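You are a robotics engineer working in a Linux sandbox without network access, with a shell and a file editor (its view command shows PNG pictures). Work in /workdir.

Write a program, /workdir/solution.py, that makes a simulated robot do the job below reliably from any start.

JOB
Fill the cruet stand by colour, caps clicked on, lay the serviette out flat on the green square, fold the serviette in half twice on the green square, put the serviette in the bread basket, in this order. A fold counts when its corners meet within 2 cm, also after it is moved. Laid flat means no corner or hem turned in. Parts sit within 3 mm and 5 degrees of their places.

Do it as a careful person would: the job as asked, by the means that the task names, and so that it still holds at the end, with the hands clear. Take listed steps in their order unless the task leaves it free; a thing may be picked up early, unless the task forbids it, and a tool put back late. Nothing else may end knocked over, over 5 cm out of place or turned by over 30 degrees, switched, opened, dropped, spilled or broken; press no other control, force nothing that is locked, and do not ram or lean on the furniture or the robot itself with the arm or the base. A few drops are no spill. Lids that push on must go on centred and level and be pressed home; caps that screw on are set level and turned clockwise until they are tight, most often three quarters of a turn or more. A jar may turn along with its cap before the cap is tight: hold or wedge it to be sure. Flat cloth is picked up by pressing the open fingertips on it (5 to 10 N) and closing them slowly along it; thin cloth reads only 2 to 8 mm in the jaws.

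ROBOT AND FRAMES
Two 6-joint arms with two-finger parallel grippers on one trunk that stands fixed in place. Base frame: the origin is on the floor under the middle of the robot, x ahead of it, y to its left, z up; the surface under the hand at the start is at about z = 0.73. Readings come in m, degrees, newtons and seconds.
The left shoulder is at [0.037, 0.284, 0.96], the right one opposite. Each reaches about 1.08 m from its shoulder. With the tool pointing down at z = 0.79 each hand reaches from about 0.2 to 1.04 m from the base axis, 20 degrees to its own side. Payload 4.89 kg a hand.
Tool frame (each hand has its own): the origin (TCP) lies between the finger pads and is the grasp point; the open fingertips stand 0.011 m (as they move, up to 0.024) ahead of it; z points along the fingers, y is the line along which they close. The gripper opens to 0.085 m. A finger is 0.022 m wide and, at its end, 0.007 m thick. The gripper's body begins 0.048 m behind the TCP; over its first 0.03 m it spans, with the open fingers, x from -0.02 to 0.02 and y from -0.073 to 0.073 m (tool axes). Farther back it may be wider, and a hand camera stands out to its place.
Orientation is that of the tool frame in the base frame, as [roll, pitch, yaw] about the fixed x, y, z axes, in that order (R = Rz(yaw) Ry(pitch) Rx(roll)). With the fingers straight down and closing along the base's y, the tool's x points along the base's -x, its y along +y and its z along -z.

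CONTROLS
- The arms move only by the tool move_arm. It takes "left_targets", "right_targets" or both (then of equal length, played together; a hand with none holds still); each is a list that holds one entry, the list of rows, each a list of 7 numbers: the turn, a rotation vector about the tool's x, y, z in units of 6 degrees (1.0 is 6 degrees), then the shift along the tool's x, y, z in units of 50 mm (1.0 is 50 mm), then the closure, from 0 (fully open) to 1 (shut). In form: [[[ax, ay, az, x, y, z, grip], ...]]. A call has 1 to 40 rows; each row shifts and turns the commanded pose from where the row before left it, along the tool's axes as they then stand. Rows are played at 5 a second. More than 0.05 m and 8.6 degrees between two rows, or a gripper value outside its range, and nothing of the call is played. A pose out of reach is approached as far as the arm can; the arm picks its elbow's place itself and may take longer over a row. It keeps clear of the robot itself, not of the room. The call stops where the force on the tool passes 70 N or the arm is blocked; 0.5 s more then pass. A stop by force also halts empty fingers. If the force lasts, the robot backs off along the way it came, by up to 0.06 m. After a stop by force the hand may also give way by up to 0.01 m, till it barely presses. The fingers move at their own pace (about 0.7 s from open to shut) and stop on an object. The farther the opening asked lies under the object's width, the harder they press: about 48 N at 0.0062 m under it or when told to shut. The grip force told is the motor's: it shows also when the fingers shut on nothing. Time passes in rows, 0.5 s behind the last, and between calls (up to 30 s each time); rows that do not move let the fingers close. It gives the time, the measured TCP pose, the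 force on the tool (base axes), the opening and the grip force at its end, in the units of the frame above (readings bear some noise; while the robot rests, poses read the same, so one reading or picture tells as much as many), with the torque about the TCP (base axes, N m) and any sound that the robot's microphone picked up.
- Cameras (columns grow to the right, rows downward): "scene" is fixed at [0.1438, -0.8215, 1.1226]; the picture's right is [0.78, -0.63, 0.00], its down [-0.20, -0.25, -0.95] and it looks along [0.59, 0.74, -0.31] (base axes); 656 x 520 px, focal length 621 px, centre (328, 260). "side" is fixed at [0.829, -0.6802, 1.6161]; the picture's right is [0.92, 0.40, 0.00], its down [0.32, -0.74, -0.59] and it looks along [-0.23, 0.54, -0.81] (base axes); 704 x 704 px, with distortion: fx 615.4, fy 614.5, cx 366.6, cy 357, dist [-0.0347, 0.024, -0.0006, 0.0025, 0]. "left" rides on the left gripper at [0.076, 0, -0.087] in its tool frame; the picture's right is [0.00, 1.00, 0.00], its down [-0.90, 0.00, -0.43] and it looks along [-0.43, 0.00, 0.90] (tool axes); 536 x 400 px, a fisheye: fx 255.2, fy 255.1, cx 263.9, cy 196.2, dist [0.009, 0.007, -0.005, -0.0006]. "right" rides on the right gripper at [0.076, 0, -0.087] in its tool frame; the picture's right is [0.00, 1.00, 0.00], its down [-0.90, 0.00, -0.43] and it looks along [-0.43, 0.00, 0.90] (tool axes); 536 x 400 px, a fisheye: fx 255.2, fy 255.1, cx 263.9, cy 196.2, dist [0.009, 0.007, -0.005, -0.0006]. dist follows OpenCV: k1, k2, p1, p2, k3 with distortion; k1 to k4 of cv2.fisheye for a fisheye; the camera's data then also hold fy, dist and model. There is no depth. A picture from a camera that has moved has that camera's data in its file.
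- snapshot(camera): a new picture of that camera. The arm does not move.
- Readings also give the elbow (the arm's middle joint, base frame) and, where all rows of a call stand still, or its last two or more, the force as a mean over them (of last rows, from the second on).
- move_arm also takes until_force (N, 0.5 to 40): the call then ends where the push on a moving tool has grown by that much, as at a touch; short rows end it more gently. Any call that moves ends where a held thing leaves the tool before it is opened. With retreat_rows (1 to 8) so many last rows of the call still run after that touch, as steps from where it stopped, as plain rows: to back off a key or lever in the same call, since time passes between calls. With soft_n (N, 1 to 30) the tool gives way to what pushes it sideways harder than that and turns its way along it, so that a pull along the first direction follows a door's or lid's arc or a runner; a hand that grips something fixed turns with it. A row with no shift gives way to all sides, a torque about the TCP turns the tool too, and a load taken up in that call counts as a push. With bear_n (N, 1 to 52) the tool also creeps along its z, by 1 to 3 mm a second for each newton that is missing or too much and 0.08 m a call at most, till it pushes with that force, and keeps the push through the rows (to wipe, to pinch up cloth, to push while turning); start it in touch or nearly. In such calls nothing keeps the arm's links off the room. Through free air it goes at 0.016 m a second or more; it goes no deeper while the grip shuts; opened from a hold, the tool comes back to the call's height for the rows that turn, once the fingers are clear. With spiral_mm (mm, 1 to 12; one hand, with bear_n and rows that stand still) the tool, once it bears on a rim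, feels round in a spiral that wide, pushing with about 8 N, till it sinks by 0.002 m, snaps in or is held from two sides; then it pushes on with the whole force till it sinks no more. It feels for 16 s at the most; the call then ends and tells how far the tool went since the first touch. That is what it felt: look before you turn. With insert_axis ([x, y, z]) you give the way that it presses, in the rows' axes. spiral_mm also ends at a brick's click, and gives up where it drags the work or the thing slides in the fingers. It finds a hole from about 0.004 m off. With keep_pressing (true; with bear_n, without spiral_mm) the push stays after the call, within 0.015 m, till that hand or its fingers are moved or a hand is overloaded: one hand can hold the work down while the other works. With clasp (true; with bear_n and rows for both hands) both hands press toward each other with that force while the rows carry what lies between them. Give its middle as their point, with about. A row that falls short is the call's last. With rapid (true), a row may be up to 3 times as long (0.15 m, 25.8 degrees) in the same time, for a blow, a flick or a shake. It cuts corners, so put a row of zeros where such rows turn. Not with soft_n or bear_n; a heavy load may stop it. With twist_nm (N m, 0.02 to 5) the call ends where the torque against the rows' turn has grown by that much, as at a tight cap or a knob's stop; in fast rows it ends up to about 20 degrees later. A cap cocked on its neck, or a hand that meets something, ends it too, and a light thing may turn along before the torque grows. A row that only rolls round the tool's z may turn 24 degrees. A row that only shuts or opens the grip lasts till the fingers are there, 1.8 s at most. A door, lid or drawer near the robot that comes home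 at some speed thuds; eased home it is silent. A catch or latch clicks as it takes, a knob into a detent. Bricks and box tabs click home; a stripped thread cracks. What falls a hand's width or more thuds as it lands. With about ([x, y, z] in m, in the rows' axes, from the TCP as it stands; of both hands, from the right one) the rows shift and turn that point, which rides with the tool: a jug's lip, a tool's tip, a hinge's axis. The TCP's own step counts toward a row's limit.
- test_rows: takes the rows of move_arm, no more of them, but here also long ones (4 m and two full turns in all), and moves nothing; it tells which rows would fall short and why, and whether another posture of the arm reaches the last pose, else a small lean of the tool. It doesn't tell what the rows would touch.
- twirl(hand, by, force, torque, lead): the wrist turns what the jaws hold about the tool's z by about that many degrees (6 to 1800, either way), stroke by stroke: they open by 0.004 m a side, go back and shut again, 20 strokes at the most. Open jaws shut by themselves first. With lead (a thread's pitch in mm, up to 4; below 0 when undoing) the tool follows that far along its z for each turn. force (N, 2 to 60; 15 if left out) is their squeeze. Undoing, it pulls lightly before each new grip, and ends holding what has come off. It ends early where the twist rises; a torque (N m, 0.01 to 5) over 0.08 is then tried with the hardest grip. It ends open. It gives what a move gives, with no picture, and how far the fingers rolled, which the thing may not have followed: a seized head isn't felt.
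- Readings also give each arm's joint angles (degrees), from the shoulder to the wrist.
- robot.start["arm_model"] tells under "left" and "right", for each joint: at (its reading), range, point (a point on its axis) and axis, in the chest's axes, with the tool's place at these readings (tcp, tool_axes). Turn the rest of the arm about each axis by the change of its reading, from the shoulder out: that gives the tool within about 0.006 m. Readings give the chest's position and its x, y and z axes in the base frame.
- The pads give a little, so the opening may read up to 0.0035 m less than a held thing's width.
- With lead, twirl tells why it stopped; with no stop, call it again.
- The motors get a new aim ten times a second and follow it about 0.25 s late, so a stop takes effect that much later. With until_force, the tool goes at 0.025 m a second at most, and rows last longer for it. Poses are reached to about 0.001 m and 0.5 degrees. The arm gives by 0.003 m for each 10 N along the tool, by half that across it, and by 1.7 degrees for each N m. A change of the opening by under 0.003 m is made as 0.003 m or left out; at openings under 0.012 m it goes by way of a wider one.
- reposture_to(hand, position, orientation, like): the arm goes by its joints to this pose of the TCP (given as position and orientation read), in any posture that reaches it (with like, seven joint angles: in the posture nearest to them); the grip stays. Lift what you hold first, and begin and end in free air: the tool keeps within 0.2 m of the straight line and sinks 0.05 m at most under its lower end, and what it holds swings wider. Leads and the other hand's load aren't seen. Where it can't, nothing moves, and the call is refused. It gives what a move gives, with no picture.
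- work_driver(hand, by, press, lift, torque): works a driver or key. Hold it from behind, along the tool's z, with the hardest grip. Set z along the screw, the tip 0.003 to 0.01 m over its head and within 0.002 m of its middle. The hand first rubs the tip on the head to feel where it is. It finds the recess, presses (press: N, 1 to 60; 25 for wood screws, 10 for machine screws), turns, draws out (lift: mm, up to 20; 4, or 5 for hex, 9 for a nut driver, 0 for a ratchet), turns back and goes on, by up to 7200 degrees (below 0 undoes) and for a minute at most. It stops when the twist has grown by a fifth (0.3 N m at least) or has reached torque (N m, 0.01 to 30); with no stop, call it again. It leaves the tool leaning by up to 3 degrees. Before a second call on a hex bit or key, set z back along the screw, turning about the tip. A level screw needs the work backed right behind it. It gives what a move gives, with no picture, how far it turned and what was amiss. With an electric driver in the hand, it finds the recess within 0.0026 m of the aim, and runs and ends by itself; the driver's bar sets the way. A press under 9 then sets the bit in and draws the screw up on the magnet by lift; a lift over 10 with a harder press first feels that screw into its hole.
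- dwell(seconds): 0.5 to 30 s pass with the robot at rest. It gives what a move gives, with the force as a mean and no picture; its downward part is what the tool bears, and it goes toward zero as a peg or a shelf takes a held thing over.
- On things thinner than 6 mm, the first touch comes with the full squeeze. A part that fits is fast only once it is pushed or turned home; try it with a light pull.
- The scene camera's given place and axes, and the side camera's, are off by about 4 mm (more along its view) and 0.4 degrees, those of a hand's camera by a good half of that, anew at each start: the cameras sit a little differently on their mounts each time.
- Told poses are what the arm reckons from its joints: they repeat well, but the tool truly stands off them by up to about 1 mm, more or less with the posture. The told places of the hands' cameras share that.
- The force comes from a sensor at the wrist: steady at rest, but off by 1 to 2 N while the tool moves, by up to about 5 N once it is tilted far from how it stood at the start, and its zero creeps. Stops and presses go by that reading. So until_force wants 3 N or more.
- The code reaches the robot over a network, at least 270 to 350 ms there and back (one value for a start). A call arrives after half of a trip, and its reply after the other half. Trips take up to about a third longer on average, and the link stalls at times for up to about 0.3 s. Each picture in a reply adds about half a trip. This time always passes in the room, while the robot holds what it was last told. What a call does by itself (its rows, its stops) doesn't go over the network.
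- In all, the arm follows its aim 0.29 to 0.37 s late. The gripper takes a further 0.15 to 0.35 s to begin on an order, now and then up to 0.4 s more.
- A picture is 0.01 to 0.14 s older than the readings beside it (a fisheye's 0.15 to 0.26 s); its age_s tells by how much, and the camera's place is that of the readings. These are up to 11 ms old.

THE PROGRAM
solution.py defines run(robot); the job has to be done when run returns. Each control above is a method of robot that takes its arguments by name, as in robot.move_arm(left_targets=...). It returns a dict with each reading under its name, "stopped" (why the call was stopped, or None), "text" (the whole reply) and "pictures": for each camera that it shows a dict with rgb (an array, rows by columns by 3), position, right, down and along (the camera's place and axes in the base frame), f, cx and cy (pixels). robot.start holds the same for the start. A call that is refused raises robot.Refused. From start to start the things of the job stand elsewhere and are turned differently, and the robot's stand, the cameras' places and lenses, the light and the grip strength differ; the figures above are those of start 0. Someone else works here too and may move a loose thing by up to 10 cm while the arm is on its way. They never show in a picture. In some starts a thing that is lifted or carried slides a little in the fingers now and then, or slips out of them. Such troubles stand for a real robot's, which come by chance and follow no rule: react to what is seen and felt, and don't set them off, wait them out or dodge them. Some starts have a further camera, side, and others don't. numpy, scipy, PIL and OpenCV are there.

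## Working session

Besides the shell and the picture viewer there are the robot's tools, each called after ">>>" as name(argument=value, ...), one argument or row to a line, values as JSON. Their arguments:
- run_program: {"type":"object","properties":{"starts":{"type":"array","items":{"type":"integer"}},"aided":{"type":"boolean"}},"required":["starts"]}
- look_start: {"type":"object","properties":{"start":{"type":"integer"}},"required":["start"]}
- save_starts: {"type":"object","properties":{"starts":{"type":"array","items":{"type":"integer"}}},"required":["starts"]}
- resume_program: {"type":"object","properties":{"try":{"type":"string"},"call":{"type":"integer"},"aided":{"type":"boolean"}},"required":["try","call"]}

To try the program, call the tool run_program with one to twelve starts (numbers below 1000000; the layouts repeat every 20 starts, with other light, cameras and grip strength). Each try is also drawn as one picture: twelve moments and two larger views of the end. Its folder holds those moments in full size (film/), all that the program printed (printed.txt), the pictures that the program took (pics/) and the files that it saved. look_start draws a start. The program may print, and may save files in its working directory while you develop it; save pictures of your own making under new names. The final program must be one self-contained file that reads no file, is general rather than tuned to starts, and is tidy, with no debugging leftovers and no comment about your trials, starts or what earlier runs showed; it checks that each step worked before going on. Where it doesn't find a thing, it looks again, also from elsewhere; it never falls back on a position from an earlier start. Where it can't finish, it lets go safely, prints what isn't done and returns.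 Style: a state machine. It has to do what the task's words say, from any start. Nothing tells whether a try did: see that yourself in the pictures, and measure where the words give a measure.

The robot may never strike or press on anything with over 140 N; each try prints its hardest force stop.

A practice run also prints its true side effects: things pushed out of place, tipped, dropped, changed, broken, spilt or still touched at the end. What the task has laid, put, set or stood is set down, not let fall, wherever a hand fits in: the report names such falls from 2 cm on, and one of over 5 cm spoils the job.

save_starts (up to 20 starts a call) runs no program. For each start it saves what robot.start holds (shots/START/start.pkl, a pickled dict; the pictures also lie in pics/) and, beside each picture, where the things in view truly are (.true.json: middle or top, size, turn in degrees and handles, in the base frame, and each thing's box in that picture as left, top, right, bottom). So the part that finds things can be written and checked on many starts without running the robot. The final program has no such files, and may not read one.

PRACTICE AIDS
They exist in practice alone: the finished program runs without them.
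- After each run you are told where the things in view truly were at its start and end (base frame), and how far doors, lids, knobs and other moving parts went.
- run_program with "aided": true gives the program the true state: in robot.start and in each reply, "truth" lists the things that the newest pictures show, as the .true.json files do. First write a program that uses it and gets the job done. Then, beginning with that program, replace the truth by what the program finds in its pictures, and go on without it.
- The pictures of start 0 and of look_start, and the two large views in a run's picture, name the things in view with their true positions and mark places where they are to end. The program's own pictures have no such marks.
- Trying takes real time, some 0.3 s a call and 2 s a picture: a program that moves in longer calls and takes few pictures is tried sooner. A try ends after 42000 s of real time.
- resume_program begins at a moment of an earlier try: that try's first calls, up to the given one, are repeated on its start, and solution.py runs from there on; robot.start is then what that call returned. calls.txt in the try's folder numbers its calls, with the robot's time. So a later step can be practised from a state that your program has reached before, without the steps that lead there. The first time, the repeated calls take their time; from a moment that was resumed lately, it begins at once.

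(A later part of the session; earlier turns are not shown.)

```bash
cd /workdir; ls; ls dev; wc -l dev/p*.py dev/lab7.py dev/e19.py solution.py; cat dev/mk.sh; cat dev/e19.py
```

```text
__pycache__
dev
log.txt
pics
runs
shots
solution.py
start0
base.py
cam.py
cd.py
chk.sh
data.py
e1.py
e10.py
e11.py
e12.py
e13.py
e14.py
e15.py
e16.py
e17.py
e18.py
e19.py
e2.py
e3.py
e4.py
e5.py
e6.py
e7.py
e8.py
e9.py
fake.py
fake2.py
lab.py
lab2.py
lab3.py
lab4.py
lab5.py
lab6.py
lab7.py
looks.py
mk.sh
mk5.sh
old2_p3.py
old2_p7.py
old3_p3.py
old_p1.py
old_p7.py
p0_head.py
p1_motion.py
p2_vision.py
p3_cloth_vision.py
p4_green.py
p5_parts.py
p5a_parts.py
p6_cruets.py
p7_cloth.py
p7_old.py
p8_job.py
replay.py
sh.py
show.py
signed.py
spy.py
sub.py
sumry.py
t_corner.py
t_fold.py
v9.py
variants.py
    62 dev/p0_head.py
   190 dev/p1_motion.py
   138 dev/p2_vision.py
   188 dev/p3_cloth_vision.py
    84 dev/p4_green.py
   175 dev/p5_parts.py
    35 dev/p5a_parts.py
   327 dev/p6_cruets.py
   668 dev/p7_cloth.py
   463 dev/p7_old.py
   147 dev/p8_job.py
    51 dev/lab7.py
    25 dev/e19.py
  2076 solution.py
  4629 total
#!/bin/bash
cd /workdir; cat dev/p0_head.py dev/p1_motion.py dev/p2_vision.py dev/p3_cloth_vision.py dev/p4_green.py dev/p5_parts.py dev/p6_cruets.py dev/p7_cloth.py dev/p8_job.py dev/spy.py "$@" > solution.py
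def run(robot):
    r=Spy(robot); job=Job(r); C=job.cruets; arms=job.arms; seed=int(robot.start['pictures']['left']['rgb'].sum()); rng=np.random.default_rng(seed)
    drive(job,job.survey,job.pick_part); kind=KINDS[int(round(job.bench.green.centre[1]*20)+round(C.stand.centre[0]*1000))%4]
    T=lambda p:{k:r.truth[str(p)][k] for k in('centre','tilt')}
    def topple(p):
        C.pick(p); xy=job.bench.green.point(-0.12,-0.47)
        posts=C.posts(p); xy=max([q for q in lattice(xy,0.12,0.01) if job.bench.on_table(q,0.08) and job.bench.green.local(q)[0]<0.0],key=lambda q:(np.linalg.norm(posts[:,:2]-q,axis=1)-posts[:,2]).min())
        yaw=rng.uniform(-130,-50); pose=Pose(np.zeros(3),yaw,tuple(-62*heading(yaw)),0).tip_at(at(xy,TABLE+(0.05 if p.height>0.07 else 0.035 if p.height>0.03 else 0.012)))
        C.move(arms.over('right',pose)); C.move(pose.opened(0.06)); arms.rise(['right'],0.08); r.dwell(seconds=3)
    def only(p):
        PARTS.remove(p); PARTS.insert(len(C.home),p)
    def upto(p):
        state=job.take_stock
        while p not in C.home or state!=job.pick_part:
            STATE[0]=state.__name__; log('STATE',state.__name__,'call',r.n,T(p)); state=state()
            if state==job.pick_part and STATE[0] in('take_stock','raise_part','turn_over'): say(STATE[0],p,p in C.loose and C.loose[p].round(3),T(p))
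    for p in(CRUETS[kind],CAPS[kind]):
        try:
            only(p); topple(p); upto(p)
        except Exception as e: log(traceback.format_exc()); say('FAIL',p,repr(e),T(p)); break
    else:
        try:
            p=CAPS[KINDS[(KINDS.index(kind)+2)%4]]; only(p); C.pick(p); C.turn_upright(p,2); C.pick(p); say('flipped',p,T(p)); C.turn_upright(p,2); C.pick(p); say('back',p,T(p)); C.put_back(p)
        except Exception as e: log(traceback.format_exc()); say('FAIL',p,repr(e),T(p))
    print(''.join(STORY),round(r.clock),round(time.time()-r.t0))
```

```bash
cd /workdir; cat dev/p0_head.py dev/p1_motion.py dev/p2_vision.py
```

```text
import itertools
from dataclasses import dataclass, replace
from functools import cached_property

import cv2
import numpy as np
from scipy import ndimage
from scipy.optimize import least_squares
from scipy.spatial.transform import Rotation

TABLE = 0.73
HANDS = ("left", "right")
SIGN = {"left": 1, "right": -1}
UP = np.array([0.0, 0.0, 1.0])


class Stuck(Exception):
    """A step that can't be finished."""


class Slipped(Exception):
    """A thing isn't in the fingers as it should be."""


def unit(v):
    v = np.asarray(v, float)
    return v / max(np.linalg.norm(v), 1e-9)


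def heading(degrees):
    return np.array([np.cos(np.radians(degrees)), np.sin(np.radians(degrees))])


def bearing(v):
    return float(np.degrees(np.arctan2(v[1], v[0])))


def wrap(degrees, period=360.0):
    return (degrees + period / 2) % period - period / 2


def across(v):
    """The vector turned a quarter turn anticlockwise."""
    return np.array([-v[1], v[0]])


def at(xy, z):
    return np.array([xy[0], xy[1], z], float)


def ramp(values, low, high):
    return np.clip((values - low) / (high - low), 0, 1)


def other(hand):
    return "right" if hand == "left" else "left"


def gap(a, b):
    return float(np.linalg.norm(np.asarray(a)[:2] - np.asarray(b)[:2]))


# ---------------------------------------------------------------- arms

FULL_OPEN = 0.085
SHUT_TIP = 0.024            # the shut fingertips stand this far ahead of the TCP
LINK = 0.057                # the fingers swing on links this long
ARM_REACH = 0.805           # shoulder to first wrist joint, elbow a little bent
TRAVEL = TABLE + 0.15       # fingertips at this height pass over everything on the table
OUT_OF_REACH = "out of reach"
GIVE = 0.00045              # m that the aim lies beyond the tool for each N of push


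@dataclass(frozen=True)
class Pose:
    """A hand's pose: fingers down, turned by yaw, then pointing lean degrees towards x and y."""
    p: np.ndarray
    yaw: float = 0.0
    lean: tuple = (0.0, 0.0)
    opening: float = FULL_OPEN

    @property
    def axes(self):
        tilt = Rotation.from_rotvec([self.lean[1], -self.lean[0], 0], degrees=True)
        return (tilt * Rotation.from_euler("yz", [180, self.yaw], degrees=True)).as_matrix()

    @property
    def ahead(self):
        """How far the fingertips stand ahead of the TCP."""
        return SHUT_TIP - LINK + np.sqrt(LINK ** 2 - max(self.opening / 2 - 0.005, 0) ** 2)

    @property
    def tip(self):
        """The point midway between the fingertips, at the height of their lowest edge."""
        axes = self.axes
        return self.p + self.ahead * axes[:, 2] - (0.011 * abs(axes[2, 0]) + (self.opening / 2 + 0.007) * abs(axes[2, 1])) * UP

    def tip_at(self, point):
        return replace(self, p=self.p + point - self.tip)

    def shifted(self, by):
        return replace(self, p=self.p + by)

    def raised(self, by):
        return self.shifted(by * UP)

    def to(self, xy, z):
        return replace(self, p=at(xy, z))

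    def opened(self, opening):
        return replace(self, opening=opening)

    def spread(self, opening):
        """Another opening, with the fingertips kept at their height."""
        return self.opened(opening).tip_at(self.tip)

    def blend(self, other, s):
        mix = lambda a, b: np.asarray(a) * (1 - s) + np.asarray(b) * s
        return Pose(mix(self.p, other.p), float(mix(self.yaw, other.yaw)),
                    tuple(mix(self.lean, other.lean)), float(mix(self.opening, other.opening)))


class Arms:
    """Keeps the commanded poses and turns waypoints into rows."""

    def __init__(self, robot):
        self.robot = robot
        self.reply = robot.start
        chest = np.array(robot.start["chest position"])
        self.base = {h: chest + robot.start["arm_model"][h]["point"][0] for h in HANDS}
        self.aim = {}
        for h in HANDS:
            holding = robot.start[h + "_grip_force"] > 5
            self.aim[h] = Pose(np.zeros(3), opening=0.0 if holding else min(self.width(h), FULL_OPEN))
            self.aim[h] = self.measured(h)

    def width(self, hand):
        return self.reply[hand + "_grip_width"]

    def force(self, hand):
        return np.array(self.reply[hand + "_ft_force"])

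    def measured(self, hand):
        axes = Rotation.from_euler("xyz", self.reply[hand + "_orientation"], degrees=True).as_matrix()
        lean = unit(axes[:2, 2]) * np.degrees(np.arccos(np.clip(-axes[2, 2], -1, 1)))
        upright = Rotation.from_rotvec([-lean[1], lean[0], 0], degrees=True).as_matrix() @ axes
        aim = self.aim[hand]
        yaw = aim.yaw + wrap(bearing(-upright[:2, 0]) - aim.yaw)
        return Pose(np.array(self.reply[hand + "_position"]), yaw, tuple(lean), aim.opening)

    def wrist(self, hand, pose):
        """The arm's bearing, its first wrist joint and that joint's distance from the shoulder."""
        z = pose.axes[:, 2]
        centre = pose.p - 0.242 * z - self.base[hand]
        side = 1 if hand == "left" else -1
        turn = bearing(centre) + side * np.degrees(np.arcsin(min(0.134 / np.hypot(*centre[:2]), 1)))
        out = at(heading(turn), 0)
        radial = out @ centre * out + centre[2] * UP - 0.1 * unit(-z[2] * out + z @ out * UP)
        return turn, self.base[hand] + radial, float(np.linalg.norm(radial))

    def reaches(self, hand, pose):
        turn, _, stretch = self.wrist(hand, pose)
        return 0.2 < stretch < ARM_REACH and abs(pose.yaw - turn) < 160

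    def within_reach(self, hand, pose, way=None):
        """The pose with the least added lean (along way, else away from the base) that the arm reaches."""
        way = unit((pose.p - self.base[hand])[:2] if way is None else way)
        for extra in range(0, 46, 2):
            leaning = replace(pose, lean=tuple(np.array(pose.lean) + extra * way)).tip_at(pose.tip)
            if self.wrist(hand, leaning)[2] < ARM_REACH:
                break
        return leaning

    def paths(self, legs, step, turn, rows=1):
        """For each hand the poses, row by row, that lead through its waypoints in step with the other's."""
        legs = {h: list(v) if isinstance(v, (list, tuple)) else [v] for h, v in legs.items()}
        paths = {h: [self.aim[h]] for h in legs}
        for i in range(max(map(len, legs.values()))):
            ends = {h: (paths[h][-1], v[min(i, len(v) - 1)]) for h, v in legs.items()}
            count = max(max(rows, np.linalg.norm(b.p - a.p) / step, np.hypot(b.yaw - a.yaw, gap(b.lean, a.lean)) / turn)
                        for a, b in ends.values())
            count = int(np.ceil(count - 1e-6))
            for h, (a, b) in ends.items():
                paths[h] += [a.blend(b, (k + 1) / count) for k in range(count)]
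        return paths

    def targets(self, paths):
        return {h + "_targets": [[self.row(a, b) for a, b in zip(path, path[1:])]] for h, path in paths.items()}

    def can_go(self, legs):
        """Whether the arms get through these waypoints without meeting their limits or the robot."""
        for step in np.arange(0.04, 0.5, 0.02):
            paths = self.paths(legs, step, 300 * step)
            if all(len(path) <= 41 for path in paths.values()):
                break
        return "fall short" not in self.robot.test_rows(**self.targets(paths))["text"]

    def move(self, legs, step=0.045, rows=1, **options):
        """Moves each hand in legs through its pose or list of poses; returns why it stopped, or None."""
        paths = self.paths(legs, step, 8.0, rows)
        while True:
            pieces = {h: path[:41] for h, path in paths.items()}
            self.reply = self.robot.move_arm(**self.targets(pieces), **options)
            for h, path in pieces.items():
                self.settle(h, path, options)
            rest = {h: path[41:] for h, path in paths.items()}
            if self.reply["stopped"] or not any(rest.values()):
                return self.reply["stopped"] or (OUT_OF_REACH if OUT_OF_REACH in self.reply["text"] else None)
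            paths = self.paths(rest, 0.049, 8.5)

    @staticmethod
    def row(a, b):
        turn = Rotation.from_matrix(a.axes.T @ b.axes).as_rotvec(degrees=True) / 6
        shift = a.axes.T @ (b.p - a.p) / 0.05
        return [*map(float, turn), *map(float, shift), float(np.clip(1 - b.opening / FULL_OPEN, 0, 1))]

    def settle(self, hand, path, options):
        """Works out where the commanded pose lies after a call."""
        aim = self.aim[hand] = path[-1]
        now = self.measured(hand)
        if self.reply["stopped"]:
            nearest = min(reversed(path), key=lambda pose: np.linalg.norm(pose.p - now.p))
            self.aim[hand] = now.opened(nearest.opening)
        elif f"{hand} hand {OUT_OF_REACH}" in self.reply["text"]:
            self.aim[hand] = now
        elif "bear_n" in options:
            z = aim.axes[:, 2]
            self.aim[hand] = aim.shifted(((now.p - aim.p) @ z - GIVE * (self.force(hand) @ z)) * z)
        elif np.linalg.norm(self.force(hand)) < 3:
            askew = np.hypot(now.yaw - aim.yaw, gap(now.lean, aim.lean)) > 0.5
            self.aim[hand] = now if askew else replace(aim, p=now.p)

    def heard(self):
        return str(self.reply.get("heard") or "")

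    def rise(self, hands, by, step=0.03):
        return self.move({h: self.within_reach(h, self.aim[h].raised(by)) for h in hands}, step)

    def over(self, hand, pose):
        """The waypoints that lead up, across above everything on the table, and down to the pose."""
        return [self.within_reach(hand, end.raised(max(TRAVEL - end.tip[2], 0))) for end in (self.aim[hand], pose)] + [pose]

    def parked(self, hand):
        side = 1 if hand == "left" else -1
        return Pose(at(self.base[hand][:2] + [0.42, 0.12 + 0.08 * side], TABLE + 0.33), -45.0 * side, opening=0.04)

    def park(self, hand):
        if np.linalg.norm(self.aim[hand].p - self.parked(hand).p) > 0.02:
            self.move({hand: self.over(hand, self.parked(hand))})



# ---------------------------------------------------------------- pictures

CAMERA_AT = np.array([0.076, 0.0, -0.087])      # a hand's camera in its tool frame
CLEAR_ROWS = 222                                # rows below this show the hand's own fingers


def tones(rgb):
    """Log green over red, log blue over green and log green."""
    level = np.log(rgb + 4.0)
    return np.stack([level[..., 1] - level[..., 0], level[..., 2] - level[..., 1], level[..., 1]], -1)


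class View:
    """One picture from a hand's fisheye camera; mount is a correction of the camera's told place."""

    def __init__(self, picture, mount=np.zeros(6)):
        self.picture = picture
        self.rgb = np.ascontiguousarray(picture["rgb"])
        told = np.array([picture[k] for k in ("right", "down", "along")], float).T
        told = Rotation.from_matrix(told).as_matrix()
        self.axes = told @ Rotation.from_rotvec(mount[:3]).as_matrix()
        self.eye = np.array(picture["position"], float) + told @ mount[3:]
        self.focal = np.array([picture["f"], picture["fy"]])
        self.middle = np.array([picture["cx"], picture["cy"]])

    def bent(self, angle):
        k, square = self.picture["dist"], angle * angle
        return angle * (1 + square * (k[0] + square * (k[1] + square * (k[2] + square * k[3]))))

    def pixels(self, points):
        local = (points - self.eye) @ self.axes
        off = np.maximum(np.hypot(local[..., 0], local[..., 1]), 1e-9)
        return local[..., :2] * (self.bent(np.arctan2(off, local[..., 2])) / off)[..., None] * self.focal + self.middle

    def points(self, pixels, z):
        """Where the rays through the pixels meet the level z."""
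        flat = (pixels - self.middle) / self.focal
        off = np.maximum(np.linalg.norm(flat, axis=-1), 1e-9)
        angle = off
        for _ in range(4):
            angle = angle + off - self.bent(angle)
        rays = np.concatenate([flat * (np.sin(angle) / off)[..., None], np.cos(angle)[..., None]], -1) @ self.axes.T
        return self.eye[:2] + rays[..., :2] * ((z - self.eye[2]) / rays[..., 2])[..., None]

    def showing(self, xy, z=TABLE):
        """The pixels that show these places of one level."""
        return self.pixels(np.concatenate([xy, np.full_like(xy[..., :1], z)], -1)).astype(np.float32)

    def clear(self, pixels, between=False):
        """Whether the pixels show the room and not the hand; between adds those between its open fingers."""
        aside, row = np.abs(pixels[..., 0] - self.middle[0]), pixels[..., 1]
        return (row > 2) & (row < CLEAR_ROWS + 60 * (between & (aside < 42))) & (np.linalg.norm(pixels - self.middle, axis=-1) < 245)

    @cached_property
    def wood(self):
        """The tones of the table's top."""
        tone = tones(cv2.blur(self.rgb[:CLEAR_ROWS], (3, 3))[::2, ::2].astype(np.float32)).reshape(-1, 3)
        like = tone[np.all((tone > [-0.38, -0.52, 4.0]) & (tone < [-0.13, -0.13, 6.0]), axis=1)]
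        return np.median(like, 0) if len(like) > 200 else np.array([-0.24, -0.32, 4.9])


class Plan:
    """A view redrawn as a map of one level; its tones are taken relative to the table's wood."""

    def __init__(self, view, centre, half, z=TABLE + 0.001, cell=0.001):
        count = int(2 * half / cell)
        self.view, self.cell, self.origin = view, cell, np.asarray(centre[:2]) - cell * (count - 1) / 2
        self.xy = self.origin + cell * np.moveaxis(np.indices((count, count)), 0, -1)
        uv = view.showing(self.xy, z)
        self.rgb = cv2.remap(view.rgb, uv[..., 0], uv[..., 1], cv2.INTER_CUBIC).astype(np.float32)
        self.seen = view.clear(uv)
        tone = tones(cv2.GaussianBlur(self.rgb, (0, 0), 0.0012 / cell)) - view.wood
        self.green, self.blue, self.light = np.moveaxis(tone, -1, 0)

    def sample(self, layer, points):
        cells = (np.asarray(points) - self.origin) / self.cell
        return ndimage.map_coordinates(layer.astype(np.float32), np.moveaxis(np.atleast_2d(cells), -1, 0), order=1)

    def tidy(self, mask, close, thin):
        disc = lambda size: cv2.getStructuringElement(cv2.MORPH_ELLIPSE, (int(size / self.cell) | 1,) * 2)
        mask = cv2.morphologyEx((mask & self.seen).astype(np.uint8), cv2.MORPH_CLOSE, disc(close))
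        return cv2.morphologyEx(mask, cv2.MORPH_OPEN, disc(thin)) > 0

    @staticmethod
    def best_patch(mask, weight):
        labels, count = ndimage.label(mask)
        if not count:
            return mask
        return ndimage.binary_fill_holes(labels == 1 + np.argmax(ndimage.sum(weight, labels, range(1, count + 1))))

    def outline(self, mask):
        """The edge of a patch, anticlockwise, with a point to each millimetre."""
        edge = max(cv2.findContours(mask.astype(np.uint8), cv2.RETR_EXTERNAL, cv2.CHAIN_APPROX_NONE)[0], key=len)
        edge = ndimage.gaussian_filter1d(edge[:, 0, ::-1] * self.cell + self.origin, 1.0, axis=0, mode="wrap")
        if np.sum(edge[:, 0] * np.roll(edge[:, 1], -1) - edge[:, 1] * np.roll(edge[:, 0], -1)) < 0:
            edge = edge[::-1]
        run = np.r_[0, np.cumsum(np.linalg.norm(np.diff(edge, axis=0), axis=1))]
        return np.stack([np.interp(np.arange(0, run[-1], 0.001), run, edge[:, k]) for k in (0, 1)], -1)


class Eyes:
    """Takes pictures with the hands' cameras and learns how each truly sits on its hand."""

    def __init__(self, arms):
        self.arms = arms
        self.mount = {h: np.zeros(6) for h in HANDS}

    def take(self, hand):
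        return View(self.arms.robot.snapshot(camera=hand)["pictures"][hand], self.mount[hand])

    def viewpoint(self, hand, xy, height, yaw=0.0):
        """The pose whose picture has xy amid its clear part, from as straight above as the arm reaches."""
        way = unit(xy - self.arms.base[hand][:2])
        for slant in range(0, 41, 2):
            pose = Pose(np.zeros(3), yaw, tuple(slant * way - 7 * heading(yaw)))
            back, up = height * heading(90 - slant)
            pose = pose.shifted(at(xy - back * way, TABLE + up) - pose.axes @ CAMERA_AT)
            if self.arms.wrist(hand, pose)[2] < ARM_REACH:
                break
        return pose

    def look(self, hand, xy, height, yaw=0.0):
        arms, pose = self.arms, self.viewpoint(hand, xy, height, yaw)
        arms.park(other(hand))
        arms.move({hand: arms.over(hand, pose) + [pose]})
        return self.take(hand)

    def calibrate(self, hand, sightings, misfit, guess):
        """Fits the camera's mount and a landmark's figures to (view, pixels, label) sightings of that landmark."""
        def residuals(x):
            errors = [misfit(x[6:], View(view.picture, x[:6]), pixels, label).ravel() for view, pixels, label in sightings]
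            return np.concatenate([e / (0.0003 * np.sqrt(len(e))) for e in errors] + [x[:3] / 0.005, x[3:6] / 0.003])

        fit = least_squares(residuals, np.r_[self.mount[hand], guess], x_scale=0.001, loss="soft_l1")
        self.mount[hand] = fit.x[:6]
        return fit.x[6:]
```

```bash
cd /workdir; cat dev/p4_green.py dev/p5_parts.py
```

```text
# ---------------------------------------------------------------- finding the green square and the basket

BASKET = 0.2                # the side of the basket's rim
RIM = TABLE + 0.04


class Square:
    """A level rectangle: its middle, its turn and its sides along and across that turn."""

    def __init__(self, centre, turn, size):
        self.centre, self.turn, self.size = np.array(centre, float), float(turn), np.array(size, float)
        self.axes = np.array([heading(turn), heading(turn + 90)])

    @classmethod
    def around(cls, points):
        centre, size, turn = cv2.minAreaRect(np.float32(points * 1000))
        size = size if abs(wrap(turn, 180)) < 45 else size[::-1]
        return cls(np.array(centre) / 1000, wrap(turn, 90), np.array(size) / 1000)

    def facing(self, turn):
        """The same rectangle, described from the one of its four turns that is nearest to this."""
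        quarters = round((turn - self.turn) / 90)
        return Square(self.centre, self.turn + 90 * quarters, np.roll(self.size, quarters))

    def point(self, along, aside):
        return self.centre + np.array([along, aside]) @ self.axes

    def local(self, points):
        return (points - self.centre) @ self.axes.T

    def outside(self, points):
        """How far points lie outside the rectangle; below zero inside it."""
        return (np.abs(self.local(points)) - self.size / 2).max(-1)


def green_patch(plan):
    like = (plan.green > 0.34) & (plan.green < 0.75) & (plan.blue > -0.08) & (plan.blue < 0.36)
    mask = plan.tidy(like, 0.006, 0.02)
    return plan.best_patch(mask, mask)


def green_edges(view, square):
    """The pixels at which the square's green gives way to wood."""
    plan = Plan(view, square.centre, 0.3, TABLE)
    steps, found = np.arange(-0.014, 0.0141, 0.0005), []
    for quarter in range(4):
        out = heading(square.turn + 90 * quarter)
        for aside in np.linspace(-0.43, 0.43, 24) * square.size.mean():
            line = square.centre + aside * across(out) + (square.size[quarter % 2] / 2 + steps)[:, None] * out
            tone = plan.sample(plan.green, line)
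            inner, outer = tone[:8].mean(), tone[-8:].mean()
            if plan.sample(plan.seen, line).min() > 0.5 and inner > 0.34 and abs(outer) < 0.07:
                red = plan.sample(plan.rgb[..., 0], line)
                share = np.clip((red - red[-8:].mean()) / (red[:8].mean() - red[-8:].mean()), -0.2, 1.2)
                rough = int(np.clip(np.sum(tone > (inner + outer) / 2), 10, len(steps) - 10))
                found.append(line[0] + out * 0.0005 * (rough - 10.5 + share[rough - 10:rough + 10].sum()))
    return view.showing(np.reshape(found, (-1, 2)))


def wood_before(view, square):
    """How far the table reaches on from the square's middle towards the robot."""
    plan = Plan(view, square.centre, 0.4, TABLE, 0.002)
    runs = square.size[0] / 2 + np.arange(0.012, 0.2, 0.001)
    lines = np.array([[square.point(-run, aside) for run in runs] for aside in np.linspace(-0.1, 0.1, 21)])
    tone = np.stack([plan.sample(layer, lines) for layer in (plan.green, plan.blue, 0.5 * plan.light)], -1)
    unlike = np.median(np.linalg.norm(tone - tone[:, :6].mean(1, keepdims=True), axis=-1), 0)
    return runs[np.argmax(unlike > 0.18)]


def basket_in(view, around):
    """The square patch of wicker, a little yellower than the table, that is the basket; or None."""
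    plan = Plan(view, around, 0.4, RIM, 0.004)
    blue, green = (cv2.GaussianBlur(tone, (0, 0), 1.2) for tone in (plan.blue, plan.green))
    wicker = np.float32(ramp(green - blue, 0.03, 0.08) * (green - blue < 0.24) * (np.abs(green) < 0.1) * plan.seen)
    offsets = plan.cell * (np.moveaxis(np.indices((81, 81)), 0, -1) - 40)
    best, found = 0.6, None
    for turn in np.arange(-45, 45, 1.5):
        outside = Square((0, 0), turn, (BASKET, BASKET)).outside(offsets)
        inner, border = np.float32(outside < -0.004), np.float32((outside > 0) & (outside < 0.02))
        score = cv2.filter2D(wicker, -1, inner / inner.sum() - border / border.sum(), borderType=cv2.BORDER_CONSTANT)
        if score.max() > best:
            best, found = score.max(), Square(plan.xy.reshape(-1, 2)[score.argmax()], turn, (BASKET, BASKET))
    return found

# ---------------------------------------------------------------- finding the cruets, their caps and their stand

KINDS = ("oil", "vinegar", "salt", "pepper")
HOLES = dict(zip(KINDS, (-0.093, -0.027, 0.036, 0.096)))    # along the stand from its middle
STAND = (0.256, 0.068)
STAND_TOP, SEAT = 0.024, 0.008      # heights of the stand's top and of its holes' floors
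CAP_OVERLAP = 0.009                 # a cap that is home reaches so far down the neck
COMPASS = np.array([heading(degrees) for degrees in range(0, 360, 10)])


@dataclass(frozen=True)
class Part:
    """A round thing: its radii at heights over its foot, and the TCP's height over the foot when it is held."""
    kind: str
    name: str
    profile: tuple
    grip: float = 0.0

    @property
    def radius(self):
        return self.profile[0][0]

    @property
    def height(self):
        return self.profile[-1][1]

    def __str__(self):
        return f"{self.kind} {self.name}"

    def discs(self, foot=0.0):
        """Rows of radius and height over the table, close enough together to stand for the whole."""
        ends = np.array(self.profile) + [0, foot]
        return np.vstack([np.linspace(a, b, 2 + int((b[1] - a[1]) / 0.008))[:-1] for a, b in zip(ends, ends[1:])] + [ends[-1]])


TALL = ((0.02, 0), (0.02, 0.068), (0.008, 0.09), (0.008, 0.1)), 0.064
SHORT = ((0.017, 0), (0.017, 0.04), (0.011, 0.045), (0.011, 0.055)), 0.046
CRUETS = {kind: Part(kind, "cruet", *shape) for kind, shape in zip(KINDS, (TALL, TALL, SHORT, SHORT))}
CAPS = {kind: Part(kind, "cap", ((radius, 0), (radius, 0.014), (radius - 0.003, 0.018)), 0.0275)
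        for kind, radius in zip(KINDS, (0.013, 0.013, 0.016, 0.016))}
RINGS = {kind: np.array([[cruet.radius + 0.0065, STAND_TOP]]) for kind, cruet in CRUETS.items()}


class Sight:
    """Looks for round things in one view; their outlines are drawn where the eye sees them against the table."""

    def __init__(self, view):
        self.view = view
        tone = tones(cv2.GaussianBlur(view.rgb.astype(np.float32), (0, 0), 0.8)) - view.wood
        green, blue, light = np.moveaxis(tone, -1, 0)
        grey = ramp(green + blue, 0.2, 0.35) * ramp(blue, 0.1, 0.2) * ramp(green, 0.38, 0.28) * ramp(blue, 0.52, 0.42)
        dark = ramp(light, -0.6, -0.9) * ramp(np.abs(green - 0.08), 0.25, 0.18) * ramp(np.abs(blue - 0.15), 0.32, 0.25)
        self.paint = {"oil": ramp(green, 0.12, 0.24) * ramp(blue, 0.2, 0.08),
                      "vinegar": ramp(green, -0.1, -0.25),
                      "salt": ramp(green, 0.22, 0.34) * ramp(blue, 0.36, 0.48),
                      "pepper": np.maximum(grey, dark)}
        self.tint = {"oil": green - 0.3 * (blue + light), "vinegar": -green - 0.1 * light,
                     "salt": 0.5 * (green + blue), "pepper": 0.4 * (green + blue) - 0.4 * light}
        self.bare = ramp(np.abs(green), 0.2, 0.12) * ramp(np.abs(blue + 0.03), 0.24, 0.16) * (1 - dark)

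    def sample(self, layer, points, z=TABLE):
        pixels = self.view.showing(points, z)
        return ndimage.map_coordinates(layer, np.moveaxis(pixels[..., ::-1], -1, 0), order=1)

    def shadows(self, discs, xy):
        eye = self.view.eye
        scale = (eye[2] - TABLE) / (eye[2] - TABLE - discs[:, 1])
        return eye[:2] + scale[:, None] * (xy - eye[:2]), discs[:, 0] * scale

    def outside(self, discs, xy, points):
        centres, radii = self.shadows(discs, xy)
        return (np.linalg.norm(points[..., None, :] - centres, axis=-1) - radii).min(-1)

    def outline(self, discs, xy, between=False):
        """The points of the outline that are in view, and the way out from each."""
        centres, radii = self.shadows(discs, xy)
        points = centres[:, None] + radii[:, None, None] * COMPASS
        keep = (self.outside(discs, xy, points) > -0.0002) & self.view.clear(self.view.showing(points), between)
        return points[keep], np.broadcast_to(COMPASS, points.shape)[keep]

    def likeness(self, kind, discs, xy):
        """From 0 to 1: whether the kind's colour lies just inside the outline and bare wood just outside it."""
        points, out = self.outline(discs, xy)
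        if len(points) < 24:
            return 0.0
        inner, outer = (points + np.multiply.outer(runs, out) for runs in ((-0.002, -0.004), (0.003, 0.005)))
        ends = self.sample(self.paint[kind], inner).max(0) * (1 - self.sample(self.paint[kind], outer).min(0))
        return np.mean(ends * (0.4 + 0.6 * self.sample(self.bare, outer).max(0)))

    def may_hold(self, kind, spots, height):
        """Which spots have the kind's colour about them at this height, and wood farther round."""
        near = lambda layer, size: self.sample(cv2.blur(layer, (size, size)), spots, TABLE + height)
        seen = self.view.clear(self.view.showing(spots, TABLE + height))
        return seen & (near(self.paint[kind], 19) > 0.2) & (near(self.bare, 61) > 0.3)

    def edges(self, kind, discs, xy, reach, between=False):
        """The places near the outline at which the kind's colour ends."""
        points, out = self.outline(discs, xy, between)
        steps = np.arange(-reach - 0.002, reach + 0.002, 0.0002)
        lines = points[:, None] + steps[:, None] * out[:, None]
        slope = lambda layer: ndimage.gaussian_filter1d(self.sample(layer, lines), 2.5, order=1, mode="nearest")
        fall = -slope(self.tint[kind]) * (np.abs(steps) < reach)
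        contrast = sum(slope(np.float32(channel)) ** 2 for channel in np.moveaxis(self.view.rgb, -1, 0))
        weight = contrast ** 2 * (np.abs(steps - steps[fall.argmax(1), None]) < 0.0016) + 1e-9
        return (points + (weight @ steps / weight.sum(1))[:, None] * out)[fall.max(1) > 0.004]

    def fit(self, kind, discs, xy, between=False, share=0.5):
        """The exact place of a thing that stands near xy and shows that share of its outline, or None."""
        for reach in (0.007, 0.004, 0.0025):
            edges = self.edges(kind, discs, xy, reach, between)
            if len(edges) < 16:
                return None
            misfit = lambda x: np.r_[self.outside(discs, x[:2], edges) - x[2], 2 * x[2]]
            fit = least_squares(misfit, [*xy, 0], x_scale=0.001, loss="cauchy", f_scale=reach / 8)
            xy = fit.x[:2]
        self.q = np.sum(np.abs(fit.fun) < 0.001) / len(self.outline(discs, xy, between)[0]), fit.x[2]  # DEBUG
        return xy if np.sum(np.abs(fit.fun) < 0.001) > share * len(self.outline(discs, xy, between)[0]) else None

    def lying(self, part, near):
        """The middle of the part if it lies on its side near this place, and the bearing of its top; or None."""
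        plan = Plan(self.view, near, 0.09, TABLE + part.radius)
        painted = plan.tidy(self.sample(self.paint[part.kind], plan.xy, TABLE + part.radius) > 0.5, 0.01, 0.006)
        patch = plan.best_patch(painted, np.linalg.norm(plan.xy - near, axis=-1) < 0.03)
        if not patch.any():
            return None
        box = Square.around(plan.xy[patch])
        size = np.array([part.height, 2 * part.radius])
        box = min((box.facing(turn) for turn in (0, 90)), key=lambda box: np.abs(box.size - size).sum())
        ends = box.local(plan.xy[patch])[:, 0] / box.size[0]
        DEBUG("lying", part, box.centre.round(3), round(box.turn), (box.size - size).round(4), np.sum(ends > 0.35), np.sum(ends < -0.35))
        if np.all(np.abs(box.size - size) < 0.003 + 0.1 * size):
            return box.centre, wrap(box.turn + 180 * (np.sum(ends > 0.35) > np.sum(ends < -0.35)))
        return None


def lattice(centre, half, cell):
    steps = np.arange(-half, half + cell / 2, cell)
    return centre + np.array(list(itertools.product(steps, steps)))


def stand_in(view, around):
    """The stand's rectangle, from the row of its four rings; or None."""
    sight, plan = Sight(view), Plan(view, around, 0.36, TABLE + STAND_TOP, 0.002)
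    pixels = view.showing(plan.xy, TABLE + STAND_TOP)
    radius = plan.cell * np.hypot(*(np.indices((41, 41)) - 20))
    rings = {}
    for kind, ((outer, _),) in RINGS.items():
        ring, border = (np.float32(np.abs(radius - middle) < 0.002) for middle in (outer - 0.002, outer + 0.004))
        tint = cv2.remap(sight.tint[kind], pixels[..., 0], pixels[..., 1], cv2.INTER_LINEAR) * plan.seen
        rings[kind] = cv2.filter2D(tint, -1, ring / ring.sum() - border / border.sum()).clip(0, 0.25)
    best, found = 0.55, None
    for turn in np.arange(-180, 180, 1.5):
        score = sum(ndimage.shift(rings[kind], -HOLES[kind] * heading(turn) / plan.cell, order=0) for kind in KINDS)
        if score.max() > best:
            best, found = score.max(), Square(plan.xy.reshape(-1, 2)[score.argmax()], turn, STAND)
    DEBUG("stand", round(best, 2))
    return found


def part_in(sights, part, spots):
    """The place, near one of the spots, on which two views agree that the part stands; or None."""
    discs = part.discs()
    spots = spots[sum(sight.may_hold(part.kind, spots, part.height / 2) for sight in sights) >= 2]
    scores = np.array([sum(sorted(sight.likeness(part.kind, discs, xy) for sight in sights)[-2:]) / 2 for xy in spots])
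    while len(spots) and scores.max() > 0.4:
        spot = spots[scores.argmax()]
        fits = [xy for xy in (sight.fit(part.kind, discs, spot, share=0.6) for sight in sights) if xy is not None]
        pair = min(itertools.combinations(fits, 2), key=lambda pair: gap(*pair), default=None)
        DEBUG(part, len(spots), round(scores.max(), 2), len(fits), pair and round(gap(*pair) * 1e3, 1), [round(getattr(sight, "q", [0])[0], 2) for sight in sights])
        if pair and gap(*pair) < 0.004:
            return np.mean(pair, 0)
        scores[np.linalg.norm(spots - spot, axis=1) < 0.02] = 0
    return None
```

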